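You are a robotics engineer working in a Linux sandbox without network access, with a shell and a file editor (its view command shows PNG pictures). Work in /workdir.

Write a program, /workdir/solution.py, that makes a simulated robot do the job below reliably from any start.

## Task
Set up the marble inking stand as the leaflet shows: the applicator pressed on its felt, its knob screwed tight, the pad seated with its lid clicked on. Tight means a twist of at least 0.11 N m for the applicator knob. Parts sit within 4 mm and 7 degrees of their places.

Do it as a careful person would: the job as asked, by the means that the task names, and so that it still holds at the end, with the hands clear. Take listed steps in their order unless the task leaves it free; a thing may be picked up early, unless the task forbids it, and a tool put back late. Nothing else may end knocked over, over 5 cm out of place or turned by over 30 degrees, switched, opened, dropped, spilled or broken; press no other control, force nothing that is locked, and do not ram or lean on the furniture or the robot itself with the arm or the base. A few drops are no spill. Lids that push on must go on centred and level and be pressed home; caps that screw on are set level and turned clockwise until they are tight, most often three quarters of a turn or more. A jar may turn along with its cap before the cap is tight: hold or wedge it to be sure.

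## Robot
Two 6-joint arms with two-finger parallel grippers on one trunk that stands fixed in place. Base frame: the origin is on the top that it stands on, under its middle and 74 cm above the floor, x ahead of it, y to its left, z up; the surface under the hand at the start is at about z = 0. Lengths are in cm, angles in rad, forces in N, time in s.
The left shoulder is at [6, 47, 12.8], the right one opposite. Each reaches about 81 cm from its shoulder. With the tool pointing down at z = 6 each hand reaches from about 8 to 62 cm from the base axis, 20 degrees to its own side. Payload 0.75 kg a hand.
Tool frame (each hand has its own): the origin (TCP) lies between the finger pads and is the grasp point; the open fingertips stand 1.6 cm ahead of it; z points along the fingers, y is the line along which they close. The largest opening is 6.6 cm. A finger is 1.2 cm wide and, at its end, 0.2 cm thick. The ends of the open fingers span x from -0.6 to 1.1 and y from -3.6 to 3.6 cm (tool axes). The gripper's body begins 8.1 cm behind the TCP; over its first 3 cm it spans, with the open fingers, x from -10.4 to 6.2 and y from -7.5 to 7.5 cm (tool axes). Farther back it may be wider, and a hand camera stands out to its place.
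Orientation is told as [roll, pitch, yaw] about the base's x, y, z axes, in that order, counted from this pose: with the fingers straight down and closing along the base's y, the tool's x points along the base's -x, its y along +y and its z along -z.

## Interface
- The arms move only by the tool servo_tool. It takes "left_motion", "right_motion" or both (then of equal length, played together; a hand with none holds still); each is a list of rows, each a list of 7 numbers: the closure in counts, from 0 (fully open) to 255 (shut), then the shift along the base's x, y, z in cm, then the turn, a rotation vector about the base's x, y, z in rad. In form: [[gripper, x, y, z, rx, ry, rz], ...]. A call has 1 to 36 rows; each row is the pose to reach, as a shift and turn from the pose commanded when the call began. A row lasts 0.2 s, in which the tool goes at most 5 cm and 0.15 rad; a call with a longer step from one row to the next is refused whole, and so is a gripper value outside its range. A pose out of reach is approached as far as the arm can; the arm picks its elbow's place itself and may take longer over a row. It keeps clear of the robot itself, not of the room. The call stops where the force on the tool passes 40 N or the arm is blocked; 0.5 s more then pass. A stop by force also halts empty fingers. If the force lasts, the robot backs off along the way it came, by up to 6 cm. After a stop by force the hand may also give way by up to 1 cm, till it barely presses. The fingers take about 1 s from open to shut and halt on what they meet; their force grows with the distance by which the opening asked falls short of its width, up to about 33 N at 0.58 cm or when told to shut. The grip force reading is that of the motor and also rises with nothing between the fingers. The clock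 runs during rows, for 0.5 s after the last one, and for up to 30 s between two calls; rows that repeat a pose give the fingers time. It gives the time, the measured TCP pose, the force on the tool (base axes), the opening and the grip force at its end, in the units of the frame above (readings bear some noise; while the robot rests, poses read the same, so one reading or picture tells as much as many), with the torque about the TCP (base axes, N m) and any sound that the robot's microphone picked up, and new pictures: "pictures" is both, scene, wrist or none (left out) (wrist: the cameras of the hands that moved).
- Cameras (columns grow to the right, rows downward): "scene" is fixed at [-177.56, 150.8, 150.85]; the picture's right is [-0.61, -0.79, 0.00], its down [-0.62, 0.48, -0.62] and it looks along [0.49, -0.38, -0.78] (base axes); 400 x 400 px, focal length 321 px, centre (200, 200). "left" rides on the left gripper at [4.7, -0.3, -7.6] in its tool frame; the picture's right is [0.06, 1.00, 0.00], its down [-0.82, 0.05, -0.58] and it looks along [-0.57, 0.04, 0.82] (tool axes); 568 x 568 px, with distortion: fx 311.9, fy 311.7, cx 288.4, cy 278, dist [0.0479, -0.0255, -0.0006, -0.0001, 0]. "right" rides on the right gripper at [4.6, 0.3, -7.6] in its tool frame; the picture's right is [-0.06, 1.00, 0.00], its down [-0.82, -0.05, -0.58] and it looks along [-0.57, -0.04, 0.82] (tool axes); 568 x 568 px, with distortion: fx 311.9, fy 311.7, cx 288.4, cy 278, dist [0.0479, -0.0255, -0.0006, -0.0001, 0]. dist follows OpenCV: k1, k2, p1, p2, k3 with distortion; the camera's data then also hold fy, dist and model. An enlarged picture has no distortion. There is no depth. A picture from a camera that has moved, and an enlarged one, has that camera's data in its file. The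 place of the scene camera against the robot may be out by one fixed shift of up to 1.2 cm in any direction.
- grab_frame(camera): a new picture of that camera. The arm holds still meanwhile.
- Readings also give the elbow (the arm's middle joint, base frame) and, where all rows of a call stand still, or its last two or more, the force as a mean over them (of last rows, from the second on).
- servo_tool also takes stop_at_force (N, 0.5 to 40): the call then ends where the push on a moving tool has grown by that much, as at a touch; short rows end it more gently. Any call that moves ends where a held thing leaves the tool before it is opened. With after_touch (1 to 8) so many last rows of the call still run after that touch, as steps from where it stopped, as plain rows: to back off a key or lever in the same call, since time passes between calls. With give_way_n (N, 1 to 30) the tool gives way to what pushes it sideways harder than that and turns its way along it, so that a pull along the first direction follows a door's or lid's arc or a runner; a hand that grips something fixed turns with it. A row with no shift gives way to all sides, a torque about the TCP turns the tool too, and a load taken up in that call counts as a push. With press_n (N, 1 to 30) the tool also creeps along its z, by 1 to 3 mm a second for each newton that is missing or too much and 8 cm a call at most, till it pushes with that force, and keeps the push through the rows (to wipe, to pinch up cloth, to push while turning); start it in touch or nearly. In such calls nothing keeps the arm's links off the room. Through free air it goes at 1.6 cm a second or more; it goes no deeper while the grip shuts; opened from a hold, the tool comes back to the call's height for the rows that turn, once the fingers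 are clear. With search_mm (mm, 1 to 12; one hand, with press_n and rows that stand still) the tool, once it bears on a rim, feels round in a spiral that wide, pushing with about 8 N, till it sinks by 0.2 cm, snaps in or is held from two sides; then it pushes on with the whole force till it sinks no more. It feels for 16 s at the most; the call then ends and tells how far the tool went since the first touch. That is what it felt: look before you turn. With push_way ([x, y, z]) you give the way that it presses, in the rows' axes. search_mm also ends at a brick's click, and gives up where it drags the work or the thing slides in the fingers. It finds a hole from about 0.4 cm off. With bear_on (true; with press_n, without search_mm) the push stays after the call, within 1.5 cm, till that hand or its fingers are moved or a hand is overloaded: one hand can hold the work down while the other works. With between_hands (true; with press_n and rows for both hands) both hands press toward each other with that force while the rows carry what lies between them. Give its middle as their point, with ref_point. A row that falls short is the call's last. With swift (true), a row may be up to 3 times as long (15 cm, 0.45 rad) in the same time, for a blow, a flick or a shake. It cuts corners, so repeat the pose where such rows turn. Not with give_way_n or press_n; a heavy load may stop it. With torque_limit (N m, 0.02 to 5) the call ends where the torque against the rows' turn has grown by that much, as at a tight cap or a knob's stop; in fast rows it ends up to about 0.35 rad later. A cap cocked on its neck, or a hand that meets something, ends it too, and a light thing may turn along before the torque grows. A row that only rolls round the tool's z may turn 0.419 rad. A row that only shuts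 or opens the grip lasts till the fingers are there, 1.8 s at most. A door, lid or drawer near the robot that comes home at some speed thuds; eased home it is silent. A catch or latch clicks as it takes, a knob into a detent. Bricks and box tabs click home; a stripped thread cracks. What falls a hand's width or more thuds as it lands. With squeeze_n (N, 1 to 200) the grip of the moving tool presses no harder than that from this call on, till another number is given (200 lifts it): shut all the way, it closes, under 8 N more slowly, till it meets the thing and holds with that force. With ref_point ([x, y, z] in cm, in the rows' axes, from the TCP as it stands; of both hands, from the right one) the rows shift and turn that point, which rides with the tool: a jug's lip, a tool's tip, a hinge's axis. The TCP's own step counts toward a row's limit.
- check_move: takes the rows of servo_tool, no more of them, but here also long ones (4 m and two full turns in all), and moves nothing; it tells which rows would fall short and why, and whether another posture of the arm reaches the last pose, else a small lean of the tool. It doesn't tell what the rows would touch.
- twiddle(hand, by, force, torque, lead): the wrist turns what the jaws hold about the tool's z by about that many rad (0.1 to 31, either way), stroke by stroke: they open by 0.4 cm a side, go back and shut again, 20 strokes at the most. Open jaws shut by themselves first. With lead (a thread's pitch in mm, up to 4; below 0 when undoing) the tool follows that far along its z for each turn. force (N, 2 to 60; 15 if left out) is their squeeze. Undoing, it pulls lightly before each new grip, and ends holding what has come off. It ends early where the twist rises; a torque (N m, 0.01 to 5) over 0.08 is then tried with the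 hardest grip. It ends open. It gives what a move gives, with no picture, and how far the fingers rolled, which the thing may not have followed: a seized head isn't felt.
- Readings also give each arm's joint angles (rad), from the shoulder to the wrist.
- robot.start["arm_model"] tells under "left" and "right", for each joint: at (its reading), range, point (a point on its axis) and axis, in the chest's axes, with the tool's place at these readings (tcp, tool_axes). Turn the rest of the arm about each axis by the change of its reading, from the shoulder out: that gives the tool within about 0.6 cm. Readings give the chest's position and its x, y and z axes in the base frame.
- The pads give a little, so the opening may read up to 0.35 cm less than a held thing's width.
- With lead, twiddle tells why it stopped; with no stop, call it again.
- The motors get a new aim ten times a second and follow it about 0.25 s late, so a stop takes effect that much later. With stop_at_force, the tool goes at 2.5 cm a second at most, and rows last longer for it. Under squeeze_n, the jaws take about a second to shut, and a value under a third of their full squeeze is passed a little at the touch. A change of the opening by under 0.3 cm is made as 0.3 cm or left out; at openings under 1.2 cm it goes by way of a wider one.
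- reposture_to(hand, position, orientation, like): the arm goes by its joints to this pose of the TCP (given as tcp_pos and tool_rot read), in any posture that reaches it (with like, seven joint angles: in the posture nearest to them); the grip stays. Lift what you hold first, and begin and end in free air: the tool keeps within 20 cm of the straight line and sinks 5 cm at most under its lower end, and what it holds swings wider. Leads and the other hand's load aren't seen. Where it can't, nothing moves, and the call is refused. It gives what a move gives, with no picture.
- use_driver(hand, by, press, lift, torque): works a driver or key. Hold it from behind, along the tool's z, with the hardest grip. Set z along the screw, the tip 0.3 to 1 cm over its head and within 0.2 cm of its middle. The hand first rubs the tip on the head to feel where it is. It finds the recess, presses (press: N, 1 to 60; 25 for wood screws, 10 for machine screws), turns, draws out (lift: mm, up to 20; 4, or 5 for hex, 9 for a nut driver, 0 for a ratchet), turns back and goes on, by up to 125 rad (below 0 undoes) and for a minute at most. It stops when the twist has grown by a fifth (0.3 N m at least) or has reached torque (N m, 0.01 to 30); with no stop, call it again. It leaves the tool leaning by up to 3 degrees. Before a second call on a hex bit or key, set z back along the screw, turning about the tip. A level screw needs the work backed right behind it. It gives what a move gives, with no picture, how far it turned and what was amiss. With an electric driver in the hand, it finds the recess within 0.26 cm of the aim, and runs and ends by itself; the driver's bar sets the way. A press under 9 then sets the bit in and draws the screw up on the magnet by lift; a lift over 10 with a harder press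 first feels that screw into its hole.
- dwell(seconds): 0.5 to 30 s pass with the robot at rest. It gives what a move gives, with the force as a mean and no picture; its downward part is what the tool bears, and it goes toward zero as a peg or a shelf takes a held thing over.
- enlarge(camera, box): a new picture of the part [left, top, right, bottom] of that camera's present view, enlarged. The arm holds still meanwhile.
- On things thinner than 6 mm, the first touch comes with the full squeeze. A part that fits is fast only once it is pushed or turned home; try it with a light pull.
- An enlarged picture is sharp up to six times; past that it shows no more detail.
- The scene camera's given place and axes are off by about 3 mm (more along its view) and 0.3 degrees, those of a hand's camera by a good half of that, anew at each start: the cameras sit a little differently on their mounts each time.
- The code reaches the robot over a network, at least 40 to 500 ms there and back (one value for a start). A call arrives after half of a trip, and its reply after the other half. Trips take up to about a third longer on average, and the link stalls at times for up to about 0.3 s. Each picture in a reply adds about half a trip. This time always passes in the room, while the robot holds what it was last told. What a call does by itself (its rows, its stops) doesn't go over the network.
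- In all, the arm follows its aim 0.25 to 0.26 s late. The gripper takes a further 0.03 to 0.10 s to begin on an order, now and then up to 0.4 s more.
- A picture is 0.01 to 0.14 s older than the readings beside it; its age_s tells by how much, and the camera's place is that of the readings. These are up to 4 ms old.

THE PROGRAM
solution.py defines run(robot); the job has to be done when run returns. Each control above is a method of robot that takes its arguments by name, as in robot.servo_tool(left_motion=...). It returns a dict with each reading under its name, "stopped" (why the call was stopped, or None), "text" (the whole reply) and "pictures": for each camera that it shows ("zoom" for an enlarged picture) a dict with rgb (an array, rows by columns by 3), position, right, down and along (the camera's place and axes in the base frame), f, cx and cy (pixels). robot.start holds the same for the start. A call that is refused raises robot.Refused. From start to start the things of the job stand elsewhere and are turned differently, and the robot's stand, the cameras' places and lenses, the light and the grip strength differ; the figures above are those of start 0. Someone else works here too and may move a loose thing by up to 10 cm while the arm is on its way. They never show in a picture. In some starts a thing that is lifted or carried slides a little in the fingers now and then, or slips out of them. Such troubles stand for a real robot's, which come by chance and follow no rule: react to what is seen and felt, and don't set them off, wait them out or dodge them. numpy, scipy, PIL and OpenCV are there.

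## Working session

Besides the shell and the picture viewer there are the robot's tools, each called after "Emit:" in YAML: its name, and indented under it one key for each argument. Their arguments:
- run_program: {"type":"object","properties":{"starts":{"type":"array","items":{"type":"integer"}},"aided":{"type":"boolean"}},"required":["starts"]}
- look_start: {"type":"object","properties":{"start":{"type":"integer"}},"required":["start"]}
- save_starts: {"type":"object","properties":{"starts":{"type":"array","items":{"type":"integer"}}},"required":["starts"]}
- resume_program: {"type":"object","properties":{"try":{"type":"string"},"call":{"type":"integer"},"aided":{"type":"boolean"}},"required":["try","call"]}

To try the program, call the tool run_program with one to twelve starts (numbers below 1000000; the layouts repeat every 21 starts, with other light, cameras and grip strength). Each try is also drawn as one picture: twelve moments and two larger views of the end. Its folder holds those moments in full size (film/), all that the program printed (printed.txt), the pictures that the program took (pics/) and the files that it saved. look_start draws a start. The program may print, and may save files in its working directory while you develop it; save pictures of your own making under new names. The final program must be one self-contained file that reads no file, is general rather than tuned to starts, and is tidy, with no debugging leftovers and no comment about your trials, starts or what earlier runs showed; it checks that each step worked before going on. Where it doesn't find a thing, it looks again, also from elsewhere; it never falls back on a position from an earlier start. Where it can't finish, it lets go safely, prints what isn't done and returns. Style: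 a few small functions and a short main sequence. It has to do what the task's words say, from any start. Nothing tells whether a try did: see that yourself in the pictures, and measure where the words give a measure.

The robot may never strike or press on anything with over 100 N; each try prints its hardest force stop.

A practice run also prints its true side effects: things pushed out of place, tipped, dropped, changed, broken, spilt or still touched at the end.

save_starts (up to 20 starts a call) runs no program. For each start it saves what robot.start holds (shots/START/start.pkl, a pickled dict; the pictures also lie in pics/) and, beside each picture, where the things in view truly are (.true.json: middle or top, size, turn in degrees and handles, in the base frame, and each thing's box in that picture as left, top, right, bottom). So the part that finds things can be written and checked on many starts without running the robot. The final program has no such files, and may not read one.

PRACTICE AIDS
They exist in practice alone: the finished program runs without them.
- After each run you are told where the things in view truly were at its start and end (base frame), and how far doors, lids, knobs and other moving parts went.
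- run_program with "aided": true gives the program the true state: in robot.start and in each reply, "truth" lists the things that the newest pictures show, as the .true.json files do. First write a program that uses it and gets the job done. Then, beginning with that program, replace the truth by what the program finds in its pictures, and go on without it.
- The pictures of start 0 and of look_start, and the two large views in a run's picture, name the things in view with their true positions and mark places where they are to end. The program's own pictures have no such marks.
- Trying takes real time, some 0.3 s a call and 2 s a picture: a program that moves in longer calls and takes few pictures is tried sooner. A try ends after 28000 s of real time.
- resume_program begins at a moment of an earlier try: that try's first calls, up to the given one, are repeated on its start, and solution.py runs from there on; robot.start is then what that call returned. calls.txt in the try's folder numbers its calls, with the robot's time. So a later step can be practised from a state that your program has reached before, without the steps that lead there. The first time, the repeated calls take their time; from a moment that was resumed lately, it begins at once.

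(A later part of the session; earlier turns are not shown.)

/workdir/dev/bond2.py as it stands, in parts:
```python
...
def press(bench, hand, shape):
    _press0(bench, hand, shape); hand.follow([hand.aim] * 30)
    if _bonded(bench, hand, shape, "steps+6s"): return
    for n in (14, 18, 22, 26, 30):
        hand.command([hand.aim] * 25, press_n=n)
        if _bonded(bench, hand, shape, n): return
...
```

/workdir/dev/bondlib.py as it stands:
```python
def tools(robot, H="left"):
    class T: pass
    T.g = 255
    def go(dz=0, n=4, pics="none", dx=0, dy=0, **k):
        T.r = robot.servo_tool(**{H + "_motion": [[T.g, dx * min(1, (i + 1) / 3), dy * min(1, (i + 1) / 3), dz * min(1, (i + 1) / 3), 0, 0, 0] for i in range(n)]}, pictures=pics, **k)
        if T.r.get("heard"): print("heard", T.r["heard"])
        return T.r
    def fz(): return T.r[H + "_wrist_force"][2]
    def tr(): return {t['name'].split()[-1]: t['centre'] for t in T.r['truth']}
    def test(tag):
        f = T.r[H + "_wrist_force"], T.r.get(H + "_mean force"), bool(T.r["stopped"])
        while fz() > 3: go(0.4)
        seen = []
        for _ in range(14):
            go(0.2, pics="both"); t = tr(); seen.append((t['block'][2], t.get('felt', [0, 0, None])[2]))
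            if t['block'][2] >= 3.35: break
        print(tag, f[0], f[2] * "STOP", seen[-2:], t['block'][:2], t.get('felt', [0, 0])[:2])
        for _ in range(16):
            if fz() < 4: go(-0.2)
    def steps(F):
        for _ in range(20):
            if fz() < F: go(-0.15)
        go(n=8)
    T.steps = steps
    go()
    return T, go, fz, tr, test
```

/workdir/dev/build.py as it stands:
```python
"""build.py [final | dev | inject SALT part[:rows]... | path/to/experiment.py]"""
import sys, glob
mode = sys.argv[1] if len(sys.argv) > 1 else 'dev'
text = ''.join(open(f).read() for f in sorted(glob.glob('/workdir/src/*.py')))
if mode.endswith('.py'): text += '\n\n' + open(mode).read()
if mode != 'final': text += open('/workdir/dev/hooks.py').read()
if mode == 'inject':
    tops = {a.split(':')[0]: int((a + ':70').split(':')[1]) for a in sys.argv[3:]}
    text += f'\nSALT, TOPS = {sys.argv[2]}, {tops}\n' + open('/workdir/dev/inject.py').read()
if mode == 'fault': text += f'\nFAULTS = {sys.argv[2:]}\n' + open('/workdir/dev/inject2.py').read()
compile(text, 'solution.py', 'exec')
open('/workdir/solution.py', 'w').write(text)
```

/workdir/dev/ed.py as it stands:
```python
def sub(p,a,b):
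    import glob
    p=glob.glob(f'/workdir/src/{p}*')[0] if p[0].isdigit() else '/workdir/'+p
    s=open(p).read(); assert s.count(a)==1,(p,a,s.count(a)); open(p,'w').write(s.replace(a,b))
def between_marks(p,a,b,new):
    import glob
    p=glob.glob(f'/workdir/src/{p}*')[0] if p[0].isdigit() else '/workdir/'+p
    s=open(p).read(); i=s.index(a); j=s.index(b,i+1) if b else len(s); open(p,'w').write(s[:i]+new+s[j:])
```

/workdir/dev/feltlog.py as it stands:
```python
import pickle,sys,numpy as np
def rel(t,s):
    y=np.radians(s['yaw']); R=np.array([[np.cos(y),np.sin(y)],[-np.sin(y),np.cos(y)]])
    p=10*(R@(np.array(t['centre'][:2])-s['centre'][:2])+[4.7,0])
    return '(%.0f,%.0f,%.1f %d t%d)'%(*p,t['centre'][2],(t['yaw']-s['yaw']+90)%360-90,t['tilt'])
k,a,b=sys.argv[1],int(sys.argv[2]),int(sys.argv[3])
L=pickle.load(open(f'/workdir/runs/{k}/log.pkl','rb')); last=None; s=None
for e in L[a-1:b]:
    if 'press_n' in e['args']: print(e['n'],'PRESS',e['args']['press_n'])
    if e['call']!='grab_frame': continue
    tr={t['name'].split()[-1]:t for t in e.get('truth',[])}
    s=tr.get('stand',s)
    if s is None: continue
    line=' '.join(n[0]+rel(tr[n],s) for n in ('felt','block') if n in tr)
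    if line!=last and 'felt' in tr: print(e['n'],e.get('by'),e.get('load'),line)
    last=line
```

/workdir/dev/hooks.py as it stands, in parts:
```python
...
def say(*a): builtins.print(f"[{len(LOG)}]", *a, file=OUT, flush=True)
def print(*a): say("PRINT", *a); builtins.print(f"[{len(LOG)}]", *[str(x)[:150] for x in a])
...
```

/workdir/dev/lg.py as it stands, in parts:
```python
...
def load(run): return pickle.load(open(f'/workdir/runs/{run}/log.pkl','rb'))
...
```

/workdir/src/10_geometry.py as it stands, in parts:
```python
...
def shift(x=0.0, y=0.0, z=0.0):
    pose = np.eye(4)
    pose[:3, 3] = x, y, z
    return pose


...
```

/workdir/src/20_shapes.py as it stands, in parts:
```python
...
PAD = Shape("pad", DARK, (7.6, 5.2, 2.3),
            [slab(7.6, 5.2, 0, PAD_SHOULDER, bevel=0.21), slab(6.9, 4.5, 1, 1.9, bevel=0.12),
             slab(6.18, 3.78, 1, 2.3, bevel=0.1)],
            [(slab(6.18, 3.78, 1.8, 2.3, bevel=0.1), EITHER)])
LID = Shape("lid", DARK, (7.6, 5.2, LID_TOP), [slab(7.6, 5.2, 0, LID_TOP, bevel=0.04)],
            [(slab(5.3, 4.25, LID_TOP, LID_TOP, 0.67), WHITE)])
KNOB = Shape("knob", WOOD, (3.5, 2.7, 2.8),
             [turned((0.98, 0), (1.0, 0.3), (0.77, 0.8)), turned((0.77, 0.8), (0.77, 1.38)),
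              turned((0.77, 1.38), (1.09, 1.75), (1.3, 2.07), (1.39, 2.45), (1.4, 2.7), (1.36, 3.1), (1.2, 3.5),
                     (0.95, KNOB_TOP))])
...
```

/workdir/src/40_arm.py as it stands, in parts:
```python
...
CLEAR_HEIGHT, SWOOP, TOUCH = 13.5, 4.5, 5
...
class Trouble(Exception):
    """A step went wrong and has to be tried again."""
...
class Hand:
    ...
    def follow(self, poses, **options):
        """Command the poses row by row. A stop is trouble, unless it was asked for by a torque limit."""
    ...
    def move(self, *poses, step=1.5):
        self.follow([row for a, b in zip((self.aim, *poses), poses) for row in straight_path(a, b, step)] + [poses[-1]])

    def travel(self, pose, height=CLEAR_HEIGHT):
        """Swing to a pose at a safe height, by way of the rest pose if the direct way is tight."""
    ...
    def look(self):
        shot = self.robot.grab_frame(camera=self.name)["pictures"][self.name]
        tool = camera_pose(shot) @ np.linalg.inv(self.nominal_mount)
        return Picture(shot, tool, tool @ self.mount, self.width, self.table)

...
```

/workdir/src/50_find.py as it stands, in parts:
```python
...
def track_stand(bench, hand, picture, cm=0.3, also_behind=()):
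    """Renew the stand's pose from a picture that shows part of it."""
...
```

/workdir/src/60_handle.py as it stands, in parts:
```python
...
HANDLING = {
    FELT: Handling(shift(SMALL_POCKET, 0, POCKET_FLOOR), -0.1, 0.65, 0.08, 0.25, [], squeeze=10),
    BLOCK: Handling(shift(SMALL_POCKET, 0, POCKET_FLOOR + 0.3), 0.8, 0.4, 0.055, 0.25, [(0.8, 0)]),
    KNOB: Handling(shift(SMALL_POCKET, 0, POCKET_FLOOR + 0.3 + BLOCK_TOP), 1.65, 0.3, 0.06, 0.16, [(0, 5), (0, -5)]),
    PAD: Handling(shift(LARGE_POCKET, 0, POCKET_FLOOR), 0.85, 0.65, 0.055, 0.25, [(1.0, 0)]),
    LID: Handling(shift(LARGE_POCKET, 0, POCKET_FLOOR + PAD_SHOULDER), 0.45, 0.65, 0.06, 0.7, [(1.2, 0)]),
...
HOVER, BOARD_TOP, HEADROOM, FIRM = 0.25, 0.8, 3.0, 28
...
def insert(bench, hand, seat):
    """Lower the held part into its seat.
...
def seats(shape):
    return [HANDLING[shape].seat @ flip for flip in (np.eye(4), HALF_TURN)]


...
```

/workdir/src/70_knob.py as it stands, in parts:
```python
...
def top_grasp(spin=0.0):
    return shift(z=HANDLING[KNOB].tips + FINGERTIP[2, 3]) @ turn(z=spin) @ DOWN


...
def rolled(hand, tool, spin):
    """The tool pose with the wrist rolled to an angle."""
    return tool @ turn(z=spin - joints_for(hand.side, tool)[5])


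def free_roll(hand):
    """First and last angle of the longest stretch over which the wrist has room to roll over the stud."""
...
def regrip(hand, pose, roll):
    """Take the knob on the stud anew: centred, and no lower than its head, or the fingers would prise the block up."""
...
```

Emit:
run_program:
  starts: [411,413,416,417,421,422,423,426]
  aided: true

```text
start 411: the program ran to its end; ended at 649 s after 291 calls; force stops 0; side effects: stand knob is still touched; picture: runs/059_start411/film.png
truly, at the start (base frame, cm): marble inking stand middle [16.8, -2.8, 1.1], turned -90.0 degrees; applicator block middle [22.9, 12.6, 1.5], turned -151.0 degrees; small solvent pad middle [21.9, -20.2, 1.2], turned 151.0 degrees; solvent pad lid middle [-3.3, -21.9, 1.5], turned -19.0 degrees; craft foil roll middle [63.0, -58.0, 7.5], turned 90.0 degrees; blank tag carton middle [62.0, 43.0, 3.0], turned -98.0 degrees; inking leaflet middle [43.5, -4.7, 13.3], turned -99.0 degrees
truly, at the end (base frame, cm): marble inking stand middle [16.7, -2.5, 1.1], turned -90.0 degrees; applicator block middle [18.4, 4.4, 5.1], turned -92.0 degrees; small solvent pad middle [21.9, -20.2, 1.2], turned 151.0 degrees; applicator knob middle [18.5, 4.5, 7.5], turned -132.0 degrees; solvent pad lid middle [-3.3, -21.9, 1.5], turned -19.0 degrees; applicator parts board middle [7.8, 19.9, 0.8], turned -95.0 degrees; inking leaflet middle [43.5, -4.7, 13.3], turned -99.0 degrees; solvent pad board middle [4.3, -26.6, 0.4], turned -92.0 degrees
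[291] BOND  | end None
KeyboardInterrupt: done

start 413: the program ran to its end; ended at 705 s after 329 calls; force stops 0; side effects: none; picture: runs/059_start413/film.png
truly, at the start (base frame, cm): marble inking stand middle [20.2, -1.1, 1.1], turned 3.0 degrees; applicator block middle [21.2, 17.3, 2.3], turned -122.0 degrees; small solvent pad middle [26.3, -35.9, 1.2], turned 78.0 degrees; solvent pad lid middle [2.1, -18.8, 1.1], turned 116.0 degrees; craft foil roll middle [68.0, -53.0, 7.5], turned 90.0 degrees; applicator parts board middle [14.8, 25.4, 0.8], turned -86.0 degrees; inking leaflet middle [49.2, 11.6, 13.3], turned -93.0 degrees; solvent pad board middle [13.6, -23.8, 0.4], turned -100.0 degrees; blank tag carton middle [67.0, 48.0, 3.0], turned -98.0 degrees
truly, at the end (base frame, cm): marble inking stand middle [20.2, -1.0, 1.1], turned 2.0 degrees; white blending felt middle [12.7, -2.5, 2.3], turned 1.0 degrees; applicator block middle [12.7, -2.7, 3.9], turned -1.0 degrees; small solvent pad middle [26.3, -35.9, 1.2], turned 78.0 degrees; applicator knob middle [12.7, -2.7, 6.4], turned -7.0 degrees; solvent pad lid middle [2.1, -18.8, 1.1], turned 116.0 degrees; solvent pad board middle [13.6, -23.8, 0.4], turned -100.0 degrees; applicator parts board middle [14.8, 25.4, 0.8], turned -86.0 degrees; inking leaflet middle [49.2, 11.6, 13.3], turned -93.0 degrees
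[329] BOND 3.3/1.6 3.3/1.7 3.4/1.8 3.5/1.9 3.6/2.0 3.7/2.0 3.8/2.1 | end 2.3
KeyboardInterrupt: done

start 416: the program ran to its end; ended at 584 s after 289 calls; force stops 0; side effects: stand knob is still touched; picture: runs/059_start416/film.png
truly, at the start (base frame, cm): marble inking stand middle [18.3, -0.7, 1.1], turned -120.0 degrees; applicator block middle [4.2, 13.2, 1.5], turned -72.0 degrees; small solvent pad middle [3.9, -19.1, 1.7], turned 17.0 degrees; craft foil roll middle [68.0, -53.0, 7.5], turned 90.0 degrees; applicator parts board middle [15.0, 26.5, 0.8], turned -90.0 degrees; solvent pad board middle [14.4, -23.6, 0.4], turned -97.0 degrees; blank tag carton middle [67.0, 48.0, 3.0], turned -98.0 degrees
truly, at the end (base frame, cm): marble inking stand middle [18.3, -0.8, 1.1], turned -120.0 degrees; white blending felt middle [22.1, 5.8, 3.7], turned -121.0 degrees; applicator block middle [22.1, 6.0, 5.3], turned 59.0 degrees; small solvent pad middle [3.9, -19.1, 1.7], turned 17.0 degrees; applicator knob middle [22.2, 6.0, 7.8], turned -137.0 degrees; solvent pad lid middle [20.6, -24.3, 1.5], turned -103.0 degrees; applicator parts board middle [15.0, 26.5, 0.8], turned -90.0 degrees; solvent pad board middle [14.4, -23.6, 0.4], turned -97.0 degrees; inking leaflet middle [47.2, -2.7, 13.3], turned -76.0 degrees
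[289] BOND 3.3/1.6 3.3/1.7 3.6/1.9 3.6/2.0 3.7/2.1 3.8/2.2 4.0/2.3 | end 3.7
KeyboardInterrupt: done

start 417: the program ran to its end; ended at 774 s after 385 calls; force stops 0; side effects: stand knob is still touched; picture: runs/059_start417/film.png
truly, at the start (base frame, cm): marble inking stand middle [18.8, 0.0, 1.1], turned 41.0 degrees; applicator block middle [1.5, 26.0, 1.5], turned 71.0 degrees; small solvent pad middle [10.6, -19.6, 2.0], turned 18.0 degrees; solvent pad lid middle [28.1, -15.6, 0.7], turned 131.0 degrees; craft foil roll middle [68.0, -53.0, 7.5], turned 90.0 degrees; applicator parts board middle [18.7, 26.4, 0.8], turned -92.0 degrees; solvent pad board middle [17.8, -24.8, 0.4], turned -62.0 degrees; blank tag carton middle [67.0, 48.0, 3.0], turned -98.0 degrees; inking leaflet middle [47.2, 2.2, 13.3], turned -92.0 degrees
truly, at the end (base frame, cm): marble inking stand middle [18.3, 1.3, 1.1], turned 38.0 degrees; white blending felt middle [12.6, 0.7, 4.3], turned 37.0 degrees; applicator block middle [12.7, 0.7, 5.9], turned -143.0 degrees; small solvent pad middle [10.6, -19.6, 2.0], turned 18.0 degrees; applicator knob middle [12.7, 0.6, 8.4], turned 155.0 degrees; solvent pad lid middle [28.1, -15.6, 0.7], turned 131.0 degrees; applicator parts board middle [18.7, 26.4, 0.8], turned -92.0 degrees; solvent pad board middle [17.8, -24.8, 0.4], turned -62.0 degrees; inking leaflet middle [47.2, 2.2, 13.3], turned -92.0 degrees
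[111] block: the block has moved
[169] block: the block does not sit in its place
[385] BOND 3.3/1.7 3.5/1.9 3.6/1.9 3.7/2.1 3.8/2.1 3.9/2.2 4.0/2.4 | end 4.3
KeyboardInterrupt: done

start 421: the program ran to its end; ended at 670 s after 309 calls; force stops 0; side effects: stand knob is still touched; picture: runs/059_start421/film.png
truly, at the start (base frame, cm): marble inking stand middle [21.2, 0.2, 1.1], turned -90.0 degrees; applicator block middle [2.0, 23.7, 1.5], turned -114.0 degrees; solvent pad lid middle [21.4, -22.0, 1.5], turned -151.0 degrees; inking leaflet middle [49.0, 1.3, 13.3], turned -96.0 degrees; applicator parts board middle [17.5, 21.0, 0.8], turned -89.0 degrees; blank tag carton middle [67.0, 48.0, 3.0], turned -98.0 degrees; solvent pad board middle [13.4, -27.0, 0.4], turned -98.0 degrees
truly, at the end (base frame, cm): marble inking stand middle [21.2, 0.1, 1.1], turned -90.0 degrees; applicator block middle [22.6, 7.4, 5.2], turned -92.0 degrees; applicator knob middle [22.6, 7.5, 7.7], turned -146.0 degrees; solvent pad lid middle [21.4, -22.0, 1.5], turned -151.0 degrees; applicator parts board middle [17.5, 21.0, 0.8], turned -89.0 degrees; solvent pad board middle [13.4, -27.0, 0.4], turned -98.0 degrees; inking leaflet middle [49.0, 1.3, 13.3], turned -96.0 degrees; album tag board middle [38.0, 26.5, -22.2], turned -90.0 degrees
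[309] BOND 3.6/1.9 | end None
KeyboardInterrupt: done

start 422: the program ran to its end; ended at 714 s after 315 calls; force stops 0; side effects: stand knob is still touched; picture: runs/059_start422/film.png
truly, at the start (base frame, cm): marble inking stand middle [20.0, -4.2, 1.1], turned -148.0 degrees; craft foil roll middle [68.0, -53.0, 7.5], turned 90.0 degrees; applicator parts board middle [15.9, 25.7, 0.8], turned -86.0 degrees; blank tag carton middle [67.0, 48.0, 3.0], turned -98.0 degrees; inking leaflet middle [48.9, -6.0, 13.3], turned -110.0 degrees
truly, at the end (base frame, cm): marble inking stand middle [19.8, -3.7, 1.1], turned -146.0 degrees; white blending felt middle [21.1, -2.1, 3.0], turned -147.0 degrees; applicator block middle [21.0, -2.2, 4.7], turned 33.0 degrees; small solvent pad middle [5.2, -27.0, 1.8], turned -19.0 degrees; applicator knob middle [20.9, -2.2, 7.2], turned 172.0 degrees; solvent pad lid middle [19.3, -19.3, 1.5], turned -29.0 degrees; applicator parts board middle [15.9, 25.7, 0.8], turned -86.0 degrees; solvent pad board middle [15.6, -25.9, 0.4], turned -94.0 degrees; inking leaflet middle [48.9, -6.0, 13.3], turned -110.0 degrees; tile frame middle [38.7, -1.0, -30.1], turned -90.0 degrees; album cover board middle [38.0, -28.5, -22.2], turned -90.0 degrees
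[315] BOND 3.3/1.6 3.3/1.7 3.4/1.7 3.4/1.8 3.6/2.0 3.7/2.0 3.8/2.2 | end 3.0
KeyboardInterrupt: done

start 423: the program ran to its end; ended at 590 s after 272 calls; force stops 0; side effects: stand knob is still touched; picture: runs/059_start423/film.png
truly, at the start (base frame, cm): marble inking stand middle [20.2, -1.3, 1.1], turned -129.0 degrees; applicator block middle [28.4, 22.3, 2.0], turned 107.0 degrees; small solvent pad middle [12.3, -17.7, 2.0], turned -74.0 degrees; solvent pad lid middle [22.8, -31.9, 1.5], turned 122.0 degrees; craft foil roll middle [68.0, -53.0, 7.5], turned 90.0 degrees; solvent pad board middle [15.7, -27.6, 0.4], turned -116.0 degrees; applicator parts board middle [16.6, 26.9, 0.8], turned -73.0 degrees; blank tag carton middle [67.0, 48.0, 3.0], turned -98.0 degrees; inking leaflet middle [46.9, -7.8, 13.3], turned -103.0 degrees
truly, at the end (base frame, cm): marble inking stand middle [20.2, -1.3, 1.1], turned -129.0 degrees; white blending felt middle [23.0, 2.5, 1.6], turned -129.0 degrees; applicator block middle [23.0, 2.6, 3.6], turned -130.0 degrees; small solvent pad middle [12.3, -17.7, 2.0], turned -74.0 degrees; applicator knob middle [23.1, 2.6, 6.1], turned -106.0 degrees; solvent pad lid middle [22.8, -31.9, 1.5], turned 122.0 degrees; solvent pad board middle [15.7, -27.6, 0.4], turned -116.0 degrees; inking leaflet middle [46.9, -7.8, 13.3], turned -103.0 degrees; applicator parts board middle [16.6, 26.9, 0.8], turned -73.0 degrees
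KeyboardInterrupt: slow simulator

start 426: the program ran to its end; ended at 548 s after 286 calls; force stops 0; side effects: stand knob is still touched; picture: runs/059_start426/film.png
truly, at the start (base frame, cm): marble inking stand middle [22.5, 5.4, 1.1], turned 21.0 degrees; applicator block middle [26.9, 28.5, 1.5], turned 77.0 degrees; solvent pad lid middle [28.0, -22.1, 1.2], turned 92.0 degrees; inking leaflet middle [49.2, 6.3, 13.3], turned -98.0 degrees; solvent pad board middle [15.8, -25.1, 0.4], turned -104.0 degrees; applicator parts board middle [12.4, 26.0, 0.8], turned -91.0 degrees
truly, at the end (base frame, cm): marble inking stand middle [22.5, 5.3, 1.1], turned 21.0 degrees; white blending felt middle [18.1, 3.9, 1.6], turned 21.0 degrees; applicator block middle [19.5, 6.1, 5.1], turned 21.0 degrees; applicator knob middle [19.6, 6.1, 7.6], turned -110.0 degrees; solvent pad lid middle [28.0, -22.1, 1.2], turned 92.0 degrees; applicator parts board middle [12.4, 26.0, 0.8], turned -91.0 degrees; solvent pad board middle [15.8, -25.1, 0.4], turned -104.0 degrees; inking leaflet middle [49.2, 6.3, 13.3], turned -98.0 degrees
[286] BOND 3.6/1.6 3.7/1.6 3.8/1.6 3.9/1.6 4.0/1.6 4.1/1.6 4.2/1.6 | end 1.6
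KeyboardInterrupt: done
```

```bash
cd /workdir; python3 - <<'E'
import pickle
for s in (426,423):
    L=pickle.load(open(f'/workdir/runs/059_start{s}/log.pkl','rb'))
    print(s,[(e['n'],[k for k in e['args'] if 'motion' in k][0][0],e['args']['squeeze_n']) for e in L if 'squeeze_n' in e['args']][-4:], [(e['n'],round(e['wall'])) for e in L if e['wall']>12][:5], len(L))
E
python3 dev/feltlog.py 059_start426 20 290 | cut -c1-90 | awk '!/seize|look_over|check_hold knob/' | head -30; grep -n "press\|INSPECT" runs/059_start426/out.txt | cut -c1-150
```

```text
426 [(201, 'l', 200), (207, 'l', 200), (228, 'l', 200), (236, 'l', 200)] [] 286
423 [(218, 'l', 200), (224, 'l', 200), (245, 'l', 200), (253, 'l', 200)] [(269, 48), (271, 16)] 271
32 check_hold felt f(-29,208,4.9 248 t2) b(171,200,1.5 56 t0)
35 miss_of felt f(-5,-6,3.9 -1 t1) b(171,200,1.5 56 t0)
37 miss_of felt f(-3,0,2.8 0 t1) b(171,200,1.5 56 t0)
39 miss_of felt f(1,-0,2.6 0 t0) b(171,200,1.5 56 t0)
41 miss_of felt f(0,1,2.7 0 t0) b(171,200,1.5 56 t0)
45 inspect None f(0,1,1.6 0 t0) b(171,200,1.5 56 t0)
69 miss_of knob f(0,1,1.6 0 t0) b(171,200,1.5 56 t0)
101 check_hold block f(0,1,1.6 0 t0) b(-5,8,7.4 -2 t1)
103 miss_of block f(0,1,1.6 0 t0) b(3,6,4.4 -2 t1)
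105 miss_of block f(0,1,1.6 0 t0) b(0,1,4.0 0 t2)
107 miss_of block f(0,1,1.6 0 t0) b(-1,0,4.0 0 t2)
256 None None f(1,3,1.6 0 t0) b(1,3,3.6 0 t1)
259 None None f(1,3,1.6 0 t0) b(1,3,3.7 0 t1)
262 None None f(1,3,1.6 0 t0) b(0,4,3.8 0 t1)
265 None None f(1,3,1.6 0 t0) b(0,4,3.9 0 t1)
268 None None f(1,3,1.6 0 t0) b(0,4,4.0 0 t1)
271 None None f(1,3,1.6 0 t0) b(1,5,4.0 0 t1)
272 None None f(1,3,1.6 0 t0) b(1,5,4.1 0 t1)
274 None None f(1,3,1.6 0 t0) b(1,5,4.2 0 t1)
277 None None f(1,3,1.6 0 t0) b(1,5,4.3 0 t1)
278 None None f(1,3,1.6 0 t0) b(1,5,4.4 0 t1)
280 None None f(1,3,1.6 0 t0) b(0,4,4.6 0 t1)
283 None None f(1,3,1.6 0 t0) b(0,4,4.8 0 t1)
286 bond_test None f(1,3,1.6 0 t0) b(22,18,5.1 0 t1)
15:[45] INSPECT felt True [ 1.3  0.6 -2.6] tilt 1.1 su 1.00/1.00 true [0.2 0.8 0.  0.  0. ]
45:[117]   press block [-4.1, 9.7, 30.5] 
46:[128] INSPECT block True [-0.3  0.7 -0.5] tilt 2.2 su 0.88/1.00 true [-0.7  1.2 -0.5  0.   0. ]
73:[231] INSPECT block True [-0.8  0.3  1.1] tilt 3.1 su 1.00/0.60 true [-0.2 -0.1 -0.5 -2.   0. ]
```

```bash
cd /workdir && cat dev/bondlib.py > solution.py; cat >> solution.py <<'E'
def run(robot):
    T, go, fz, tr, test = tools(robot)
    go(pics="both"); b0 = tr()["block"]; out = []
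    for k in range(22):
        b = tr().get("block", b0)
        go(0.2 if b[2] < 4 else 0.6, pics="both", dx=0.7 * (b0[0] - b[0]), dy=0.7 * (b0[1] - b[1]))
        t = tr(); s = (t.get("block"), t.get("felt"))
        if s not in out: out.append(s)
        if b[2] > 4.6: break
    print(out)
E
```

```text
(no output)
```

Emit:
resume_program:
  try: "059_start426"
  call: 236
  aided: true

```text
start 426: the program ran to its end; ended at 547 s after 13 calls; force stops 0; side effects: stand knob is still touched; picture: runs/060_start426/film.png
truly, at the start (base frame, cm): marble inking stand middle [22.5, 5.4, 1.1], turned 21.0 degrees; applicator block middle [26.9, 28.5, 1.5], turned 77.0 degrees; solvent pad lid middle [28.0, -22.1, 1.2], turned 92.0 degrees; inking leaflet middle [49.2, 6.3, 13.3], turned -98.0 degrees; solvent pad board middle [15.8, -25.1, 0.4], turned -104.0 degrees; applicator parts board middle [12.4, 26.0, 0.8], turned -91.0 degrees
truly, at the end (base frame, cm): marble inking stand middle [22.5, 5.3, 1.1], turned 21.0 degrees; applicator block middle [18.0, 3.7, 5.3], turned 21.0 degrees; applicator knob middle [18.0, 3.7, 7.8], turned -111.0 degrees; solvent pad lid middle [28.0, -22.1, 1.2], turned 92.0 degrees; solvent pad board middle [15.8, -25.1, 0.4], turned -104.0 degrees; applicator parts board middle [12.4, 26.0, 0.8], turned -91.0 degrees; inking leaflet middle [49.2, 6.3, 13.3], turned -98.0 degrees
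[([18.1, 3.6, 3.2], None), ([18.1, 3.7, 3.2], None), ([18.1, 3.7, 3.3], None), ([18.1, 3.8, 3.5], None), ([18.1, 3.8, 3.7], None), ([18.2, 3.5, 4.1], None), ([18.1, 3.6, 4.3], None), ([18.0, 3.6, 4.6], None), ([18.0, 3.5, 5.1], None), ([18.0, 3.7, 5.3], None)]
```

```bash
cd /workdir && python3 - <<'E'
import cv2,glob,numpy as np
f=sorted(glob.glob('/workdir/runs/060_start426/pics/*left*.png'))[-1]; g=sorted(glob.glob('/workdir/runs/059_start426/pics/*left*.png'))
g=[x for x in g if x.split('/')[-1].startswith(('283','282','284'))][-1]
print(f,g)
cv2.imwrite('/tmp/m.png',np.hstack([cv2.imread(x)[:400,80:500] for x in (f,g)]))
E
```

```text
/workdir/runs/060_start426/pics/288_left.png /workdir/runs/059_start426/pics/282_left.png
```

View /tmp/m.png

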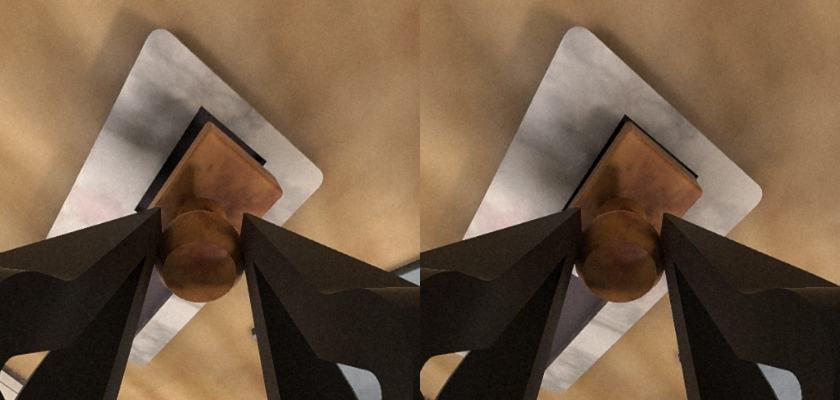

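Emit:
resume_program:
  try: "052_start423"
  call: 151
  aided: true

```text
start 423: the program ran to its end; ended at 321 s after 14 calls; force stops 0; side effects: stand block is still touched; picture: runs/061_start423/film.png
truly, at the start (base frame, cm): marble inking stand middle [20.2, -1.3, 1.1], turned -129.0 degrees; applicator block middle [28.4, 22.3, 2.0], turned 107.0 degrees; small solvent pad middle [12.3, -17.7, 2.0], turned -74.0 degrees; solvent pad lid middle [22.8, -31.9, 1.5], turned 122.0 degrees; craft foil roll middle [68.0, -53.0, 7.5], turned 90.0 degrees; solvent pad board middle [15.7, -27.6, 0.4], turned -116.0 degrees; applicator parts board middle [16.6, 26.9, 0.8], turned -73.0 degrees; blank tag carton middle [67.0, 48.0, 3.0], turned -98.0 degrees; inking leaflet middle [46.9, -7.8, 13.3], turned -103.0 degrees
truly, at the end (base frame, cm): marble inking stand middle [20.2, -1.3, 1.1], turned -128.0 degrees; white blending felt middle [23.1, 2.6, 1.6], turned -128.0 degrees; applicator block middle [23.1, 2.4, 5.3], turned 51.0 degrees; small solvent pad middle [12.3, -17.7, 2.0], turned -74.0 degrees; applicator knob middle [18.0, -4.1, 3.3], turned 75.0 degrees; solvent pad lid middle [22.8, -31.9, 1.5], turned 122.0 degrees; solvent pad board middle [15.7, -27.6, 0.4], turned -116.0 degrees; inking leaflet middle [46.9, -7.8, 13.3], turned -103.0 degrees; applicator parts board middle [16.6, 26.9, 0.8], turned -73.0 degrees
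[([23.1, 2.4, 3.2], [23.1, 2.6, 1.6]), ([23.1, 2.5, 3.2], None), ([23.1, 2.5, 3.3], None), ([23.1, 2.5, 3.5], [23.1, 2.6, 1.6]), ([23.1, 2.5, 3.6], [23.1, 2.6, 1.6]), ([23.1, 2.5, 3.8], [23.1, 2.6, 1.6]), ([23.1, 2.4, 4.0], [23.1, 2.6, 1.6]), ([23.1, 2.4, 4.3], [23.1, 2.6, 1.6]), ([23.1, 2.4, 4.6], [23.1, 2.6, 1.6]), ([23.1, 2.5, 4.9], [23.1, 2.6, 1.6]), ([23.1, 2.4, 5.3], [23.1, 2.6, 1.6])]
```

Emit:
resume_program:
  try: "059_start423"
  call: 253
  aided: true

```text
start 423: the program ran to its end; ended at 599 s after 12 calls; force stops 0; side effects: stand knob is still touched; picture: runs/062_start423/film.png
truly, at the start (base frame, cm): marble inking stand middle [20.2, -1.3, 1.1], turned -129.0 degrees; applicator block middle [28.4, 22.3, 2.0], turned 107.0 degrees; small solvent pad middle [12.3, -17.7, 2.0], turned -74.0 degrees; solvent pad lid middle [22.8, -31.9, 1.5], turned 122.0 degrees; craft foil roll middle [68.0, -53.0, 7.5], turned 90.0 degrees; solvent pad board middle [15.7, -27.6, 0.4], turned -116.0 degrees; applicator parts board middle [16.6, 26.9, 0.8], turned -73.0 degrees; blank tag carton middle [67.0, 48.0, 3.0], turned -98.0 degrees; inking leaflet middle [46.9, -7.8, 13.3], turned -103.0 degrees
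truly, at the end (base frame, cm): marble inking stand middle [20.2, -1.3, 1.1], turned -129.0 degrees; white blending felt middle [23.1, 2.5, 1.6], turned -130.0 degrees; applicator block middle [23.1, 2.3, 5.2], turned -130.0 degrees; small solvent pad middle [12.3, -17.7, 2.0], turned -74.0 degrees; applicator knob middle [23.1, 2.3, 7.7], turned -106.0 degrees; solvent pad lid middle [22.8, -31.9, 1.5], turned 122.0 degrees; solvent pad board middle [15.7, -27.6, 0.4], turned -116.0 degrees; inking leaflet middle [46.9, -7.8, 13.3], turned -103.0 degrees; applicator parts board middle [16.6, 26.9, 0.8], turned -73.0 degrees
[([23.1, 2.3, 3.2], None), ([23.1, 2.4, 3.2], None), ([23.1, 2.4, 3.5], None), ([23.1, 2.5, 3.6], [23.1, 2.5, 1.6]), ([23.1, 2.4, 3.8], [23.1, 2.5, 1.6]), ([23.1, 2.3, 4.1], None), ([23.1, 2.3, 4.4], None), ([23.1, 2.3, 4.8], [23.1, 2.5, 1.6]), ([23.1, 2.3, 5.2], [23.1, 2.5, 1.6])]
```

```bash
cd /workdir; cat >> dev/bondlib.py <<'E'
def centred_lift(T, go, fz, tr, H="left"):
    go(pics="both"); b0 = tr()["block"]; f0 = tr().get("felt"); F = T.r[H + "_wrist_force"]; out = []
    while fz() > 4: go(0.25)
    go(pics="both")
    for k in range(22):
        b = tr().get("block", b0)
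        if b[2] > 4.4: break
        go(0.2 if b[2] < 3.9 else 0.6, pics="both", dx=0.7 * (b0[0] - b[0]), dy=0.7 * (b0[1] - b[1]))
        t = tr()
        if "felt" in t and "block" in t: out.append(f'{t["block"][2]}/{t["felt"][2]}')
    print("from", F, b0, f0, "lift", " ".join(dict.fromkeys(out)))
E
cat dev/bondlib.py > solution.py; cat >> solution.py <<'E'
def run(robot):
    T, go, fz, tr, test = tools(robot)
    centred_lift(T, go, fz, tr)
E
```

```text
(no output)
```

Emit:
resume_program:
  try: "052_start423"
  call: 136
  aided: true

```text
start 423: the program ran to its end; ended at 303 s after 14 calls; force stops 0; side effects: stand block is still touched; picture: runs/063_start423/film.png
truly, at the start (base frame, cm): marble inking stand middle [20.2, -1.3, 1.1], turned -129.0 degrees; applicator block middle [28.4, 22.3, 2.0], turned 107.0 degrees; small solvent pad middle [12.3, -17.7, 2.0], turned -74.0 degrees; solvent pad lid middle [22.8, -31.9, 1.5], turned 122.0 degrees; craft foil roll middle [68.0, -53.0, 7.5], turned 90.0 degrees; solvent pad board middle [15.7, -27.6, 0.4], turned -116.0 degrees; applicator parts board middle [16.6, 26.9, 0.8], turned -73.0 degrees; blank tag carton middle [67.0, 48.0, 3.0], turned -98.0 degrees; inking leaflet middle [46.9, -7.8, 13.3], turned -103.0 degrees
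truly, at the end (base frame, cm): marble inking stand middle [20.2, -1.3, 1.1], turned -129.0 degrees; white blending felt middle [23.1, 2.5, 3.2], turned -128.0 degrees; applicator block middle [23.1, 2.5, 4.9], turned 52.0 degrees; small solvent pad middle [12.3, -17.7, 2.0], turned -74.0 degrees; applicator knob middle [18.0, -4.1, 3.3], turned 75.0 degrees; solvent pad lid middle [22.8, -31.9, 1.5], turned 122.0 degrees; solvent pad board middle [15.7, -27.6, 0.4], turned -116.0 degrees; inking leaflet middle [46.9, -7.8, 13.3], turned -103.0 degrees; applicator parts board middle [16.6, 26.9, 0.8], turned -73.0 degrees
from [-0.6, 1.3, 10.0] [23.1, 2.4, 3.3] [23.1, 2.4, 1.5] lift 3.3/1.6 3.5/1.9 3.7/2.1 3.8/2.2 4.1/2.5 4.3/2.6 4.4/2.8 4.9/3.2
```

Emit:
resume_program:
  try: "052_start423"
  call: 140
  aided: true

```text
start 423: the program ran to its end; ended at 313 s after 17 calls; force stops 0; side effects: stand block is still touched; picture: runs/064_start423/film.png
truly, at the start (base frame, cm): marble inking stand middle [20.2, -1.3, 1.1], turned -129.0 degrees; applicator block middle [28.4, 22.3, 2.0], turned 107.0 degrees; small solvent pad middle [12.3, -17.7, 2.0], turned -74.0 degrees; solvent pad lid middle [22.8, -31.9, 1.5], turned 122.0 degrees; craft foil roll middle [68.0, -53.0, 7.5], turned 90.0 degrees; solvent pad board middle [15.7, -27.6, 0.4], turned -116.0 degrees; applicator parts board middle [16.6, 26.9, 0.8], turned -73.0 degrees; blank tag carton middle [67.0, 48.0, 3.0], turned -98.0 degrees; inking leaflet middle [46.9, -7.8, 13.3], turned -103.0 degrees
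truly, at the end (base frame, cm): marble inking stand middle [20.2, -1.3, 1.1], turned -129.0 degrees; white blending felt middle [23.2, 2.5, 3.0], turned -129.0 degrees; applicator block middle [23.1, 2.4, 4.6], turned 51.0 degrees; small solvent pad middle [12.3, -17.7, 2.0], turned -74.0 degrees; applicator knob middle [18.0, -4.2, 3.3], turned 75.0 degrees; solvent pad lid middle [22.8, -31.9, 1.5], turned 122.0 degrees; solvent pad board middle [15.7, -27.6, 0.4], turned -116.0 degrees; inking leaflet middle [46.9, -7.8, 13.3], turned -103.0 degrees; applicator parts board middle [16.6, 26.9, 0.8], turned -73.0 degrees
from [-2.8, 7.6, 22.4] [23.1, 2.4, 3.3] [23.2, 2.4, 1.5] lift 3.4/1.8 3.6/2.0 3.7/2.1 3.9/2.2 4.2/2.5 4.4/2.8 4.6/3.0
```

```bash
cd /workdir; python3 - <<'E'
import sys; sys.path.insert(0,'dev')
from ed import sub, between_marks
between_marks('60', 'def press(bench, hand, shape):', 'def seats(shape):', '''def press(bench, hand, shape):
    """Press a part home in small steps: the lid until it clicks, the block gently, as a hard push tears the felt off."""
    for _ in range(20):
        enough = hand.push > HANDLING[shape].press
        hand.follow([shift(z=0 if enough else -0.15) @ hand.aim] * 4)
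        clicked = any(sound in either.sounds for either in bench.hands for sound in ("snap", "click"))
        if clicked if shape is LID else enough:
            return
    raise Trouble(f"the {shape.name} did not go home")


''')
sub('60', '''    squeeze: float = 200
''', '''    squeeze: float = 200
    press: float = 0    # the push, in N, up to which it is pressed home
''')
sub('60', ", [(0.8, 0)]),", ", [(0.8, 0)], press=12),")
sub('60', ", [(1.2, 0)]),", ", [(1.2, 0)], press=28),")
sub('60', "HOVER, BOARD_TOP, HEADROOM, FIRM = 0.25, 0.8, 3.0, 28\n", "HOVER, BOARD_TOP, HEADROOM = 0.25, 0.8, 3.0\n")
sub('60', "    if shape is not PAD:\n        press(", "    if HANDLING[shape].press:\n        press(")
E
cat > dev/bond4.py <<'E'
def bond_test(bench, hand, shape):
    seat = HANDLING[KNOB].seat
    first = free_roll(hand)[0] + 0.5
    hand.travel(shift(z=SWOOP) @ rolled(hand, hand.stand @ seat @ top_grasp(), first), 0)
    track_stand(bench, hand, hand.look(), 0.8)
    def truth():
        return {t["name"].split()[-1]: t["centre"] for cam in (hand.name, "scene") for t in hand.robot.grab_frame(camera=cam)["truth"]}
    b = b0 = truth()["block"]
    regrip(hand, seat, first)
    seen = []
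    for k in range(30):
        hand.move(shift(0.7 * (b0[0] - b[0]), 0.7 * (b0[1] - b[1]), 0.2 if b[2] < 3.9 else 0.6) @ hand.aim)
        tr = truth(); b = tr.get("block", b)
        if "felt" in tr and b[2] > 3.25: seen.append(f'{b[2]}/{tr["felt"][2]}')
        say(b, tr.get("felt"))
        if b[2] > 4.8: break
    hand.move(hand.aim @ shift(x=-4))
    print("BOND", " ".join(list(dict.fromkeys(seen))[:4]), "| end", truth().get("felt", [0, 0, None])[2])
    raise KeyboardInterrupt("done")
STEPS = STEPS[:4] + [(KNOB, bond_test, "test")]
E
python3 dev/build.py dev/bond4.py
```

```text
(no output)
```

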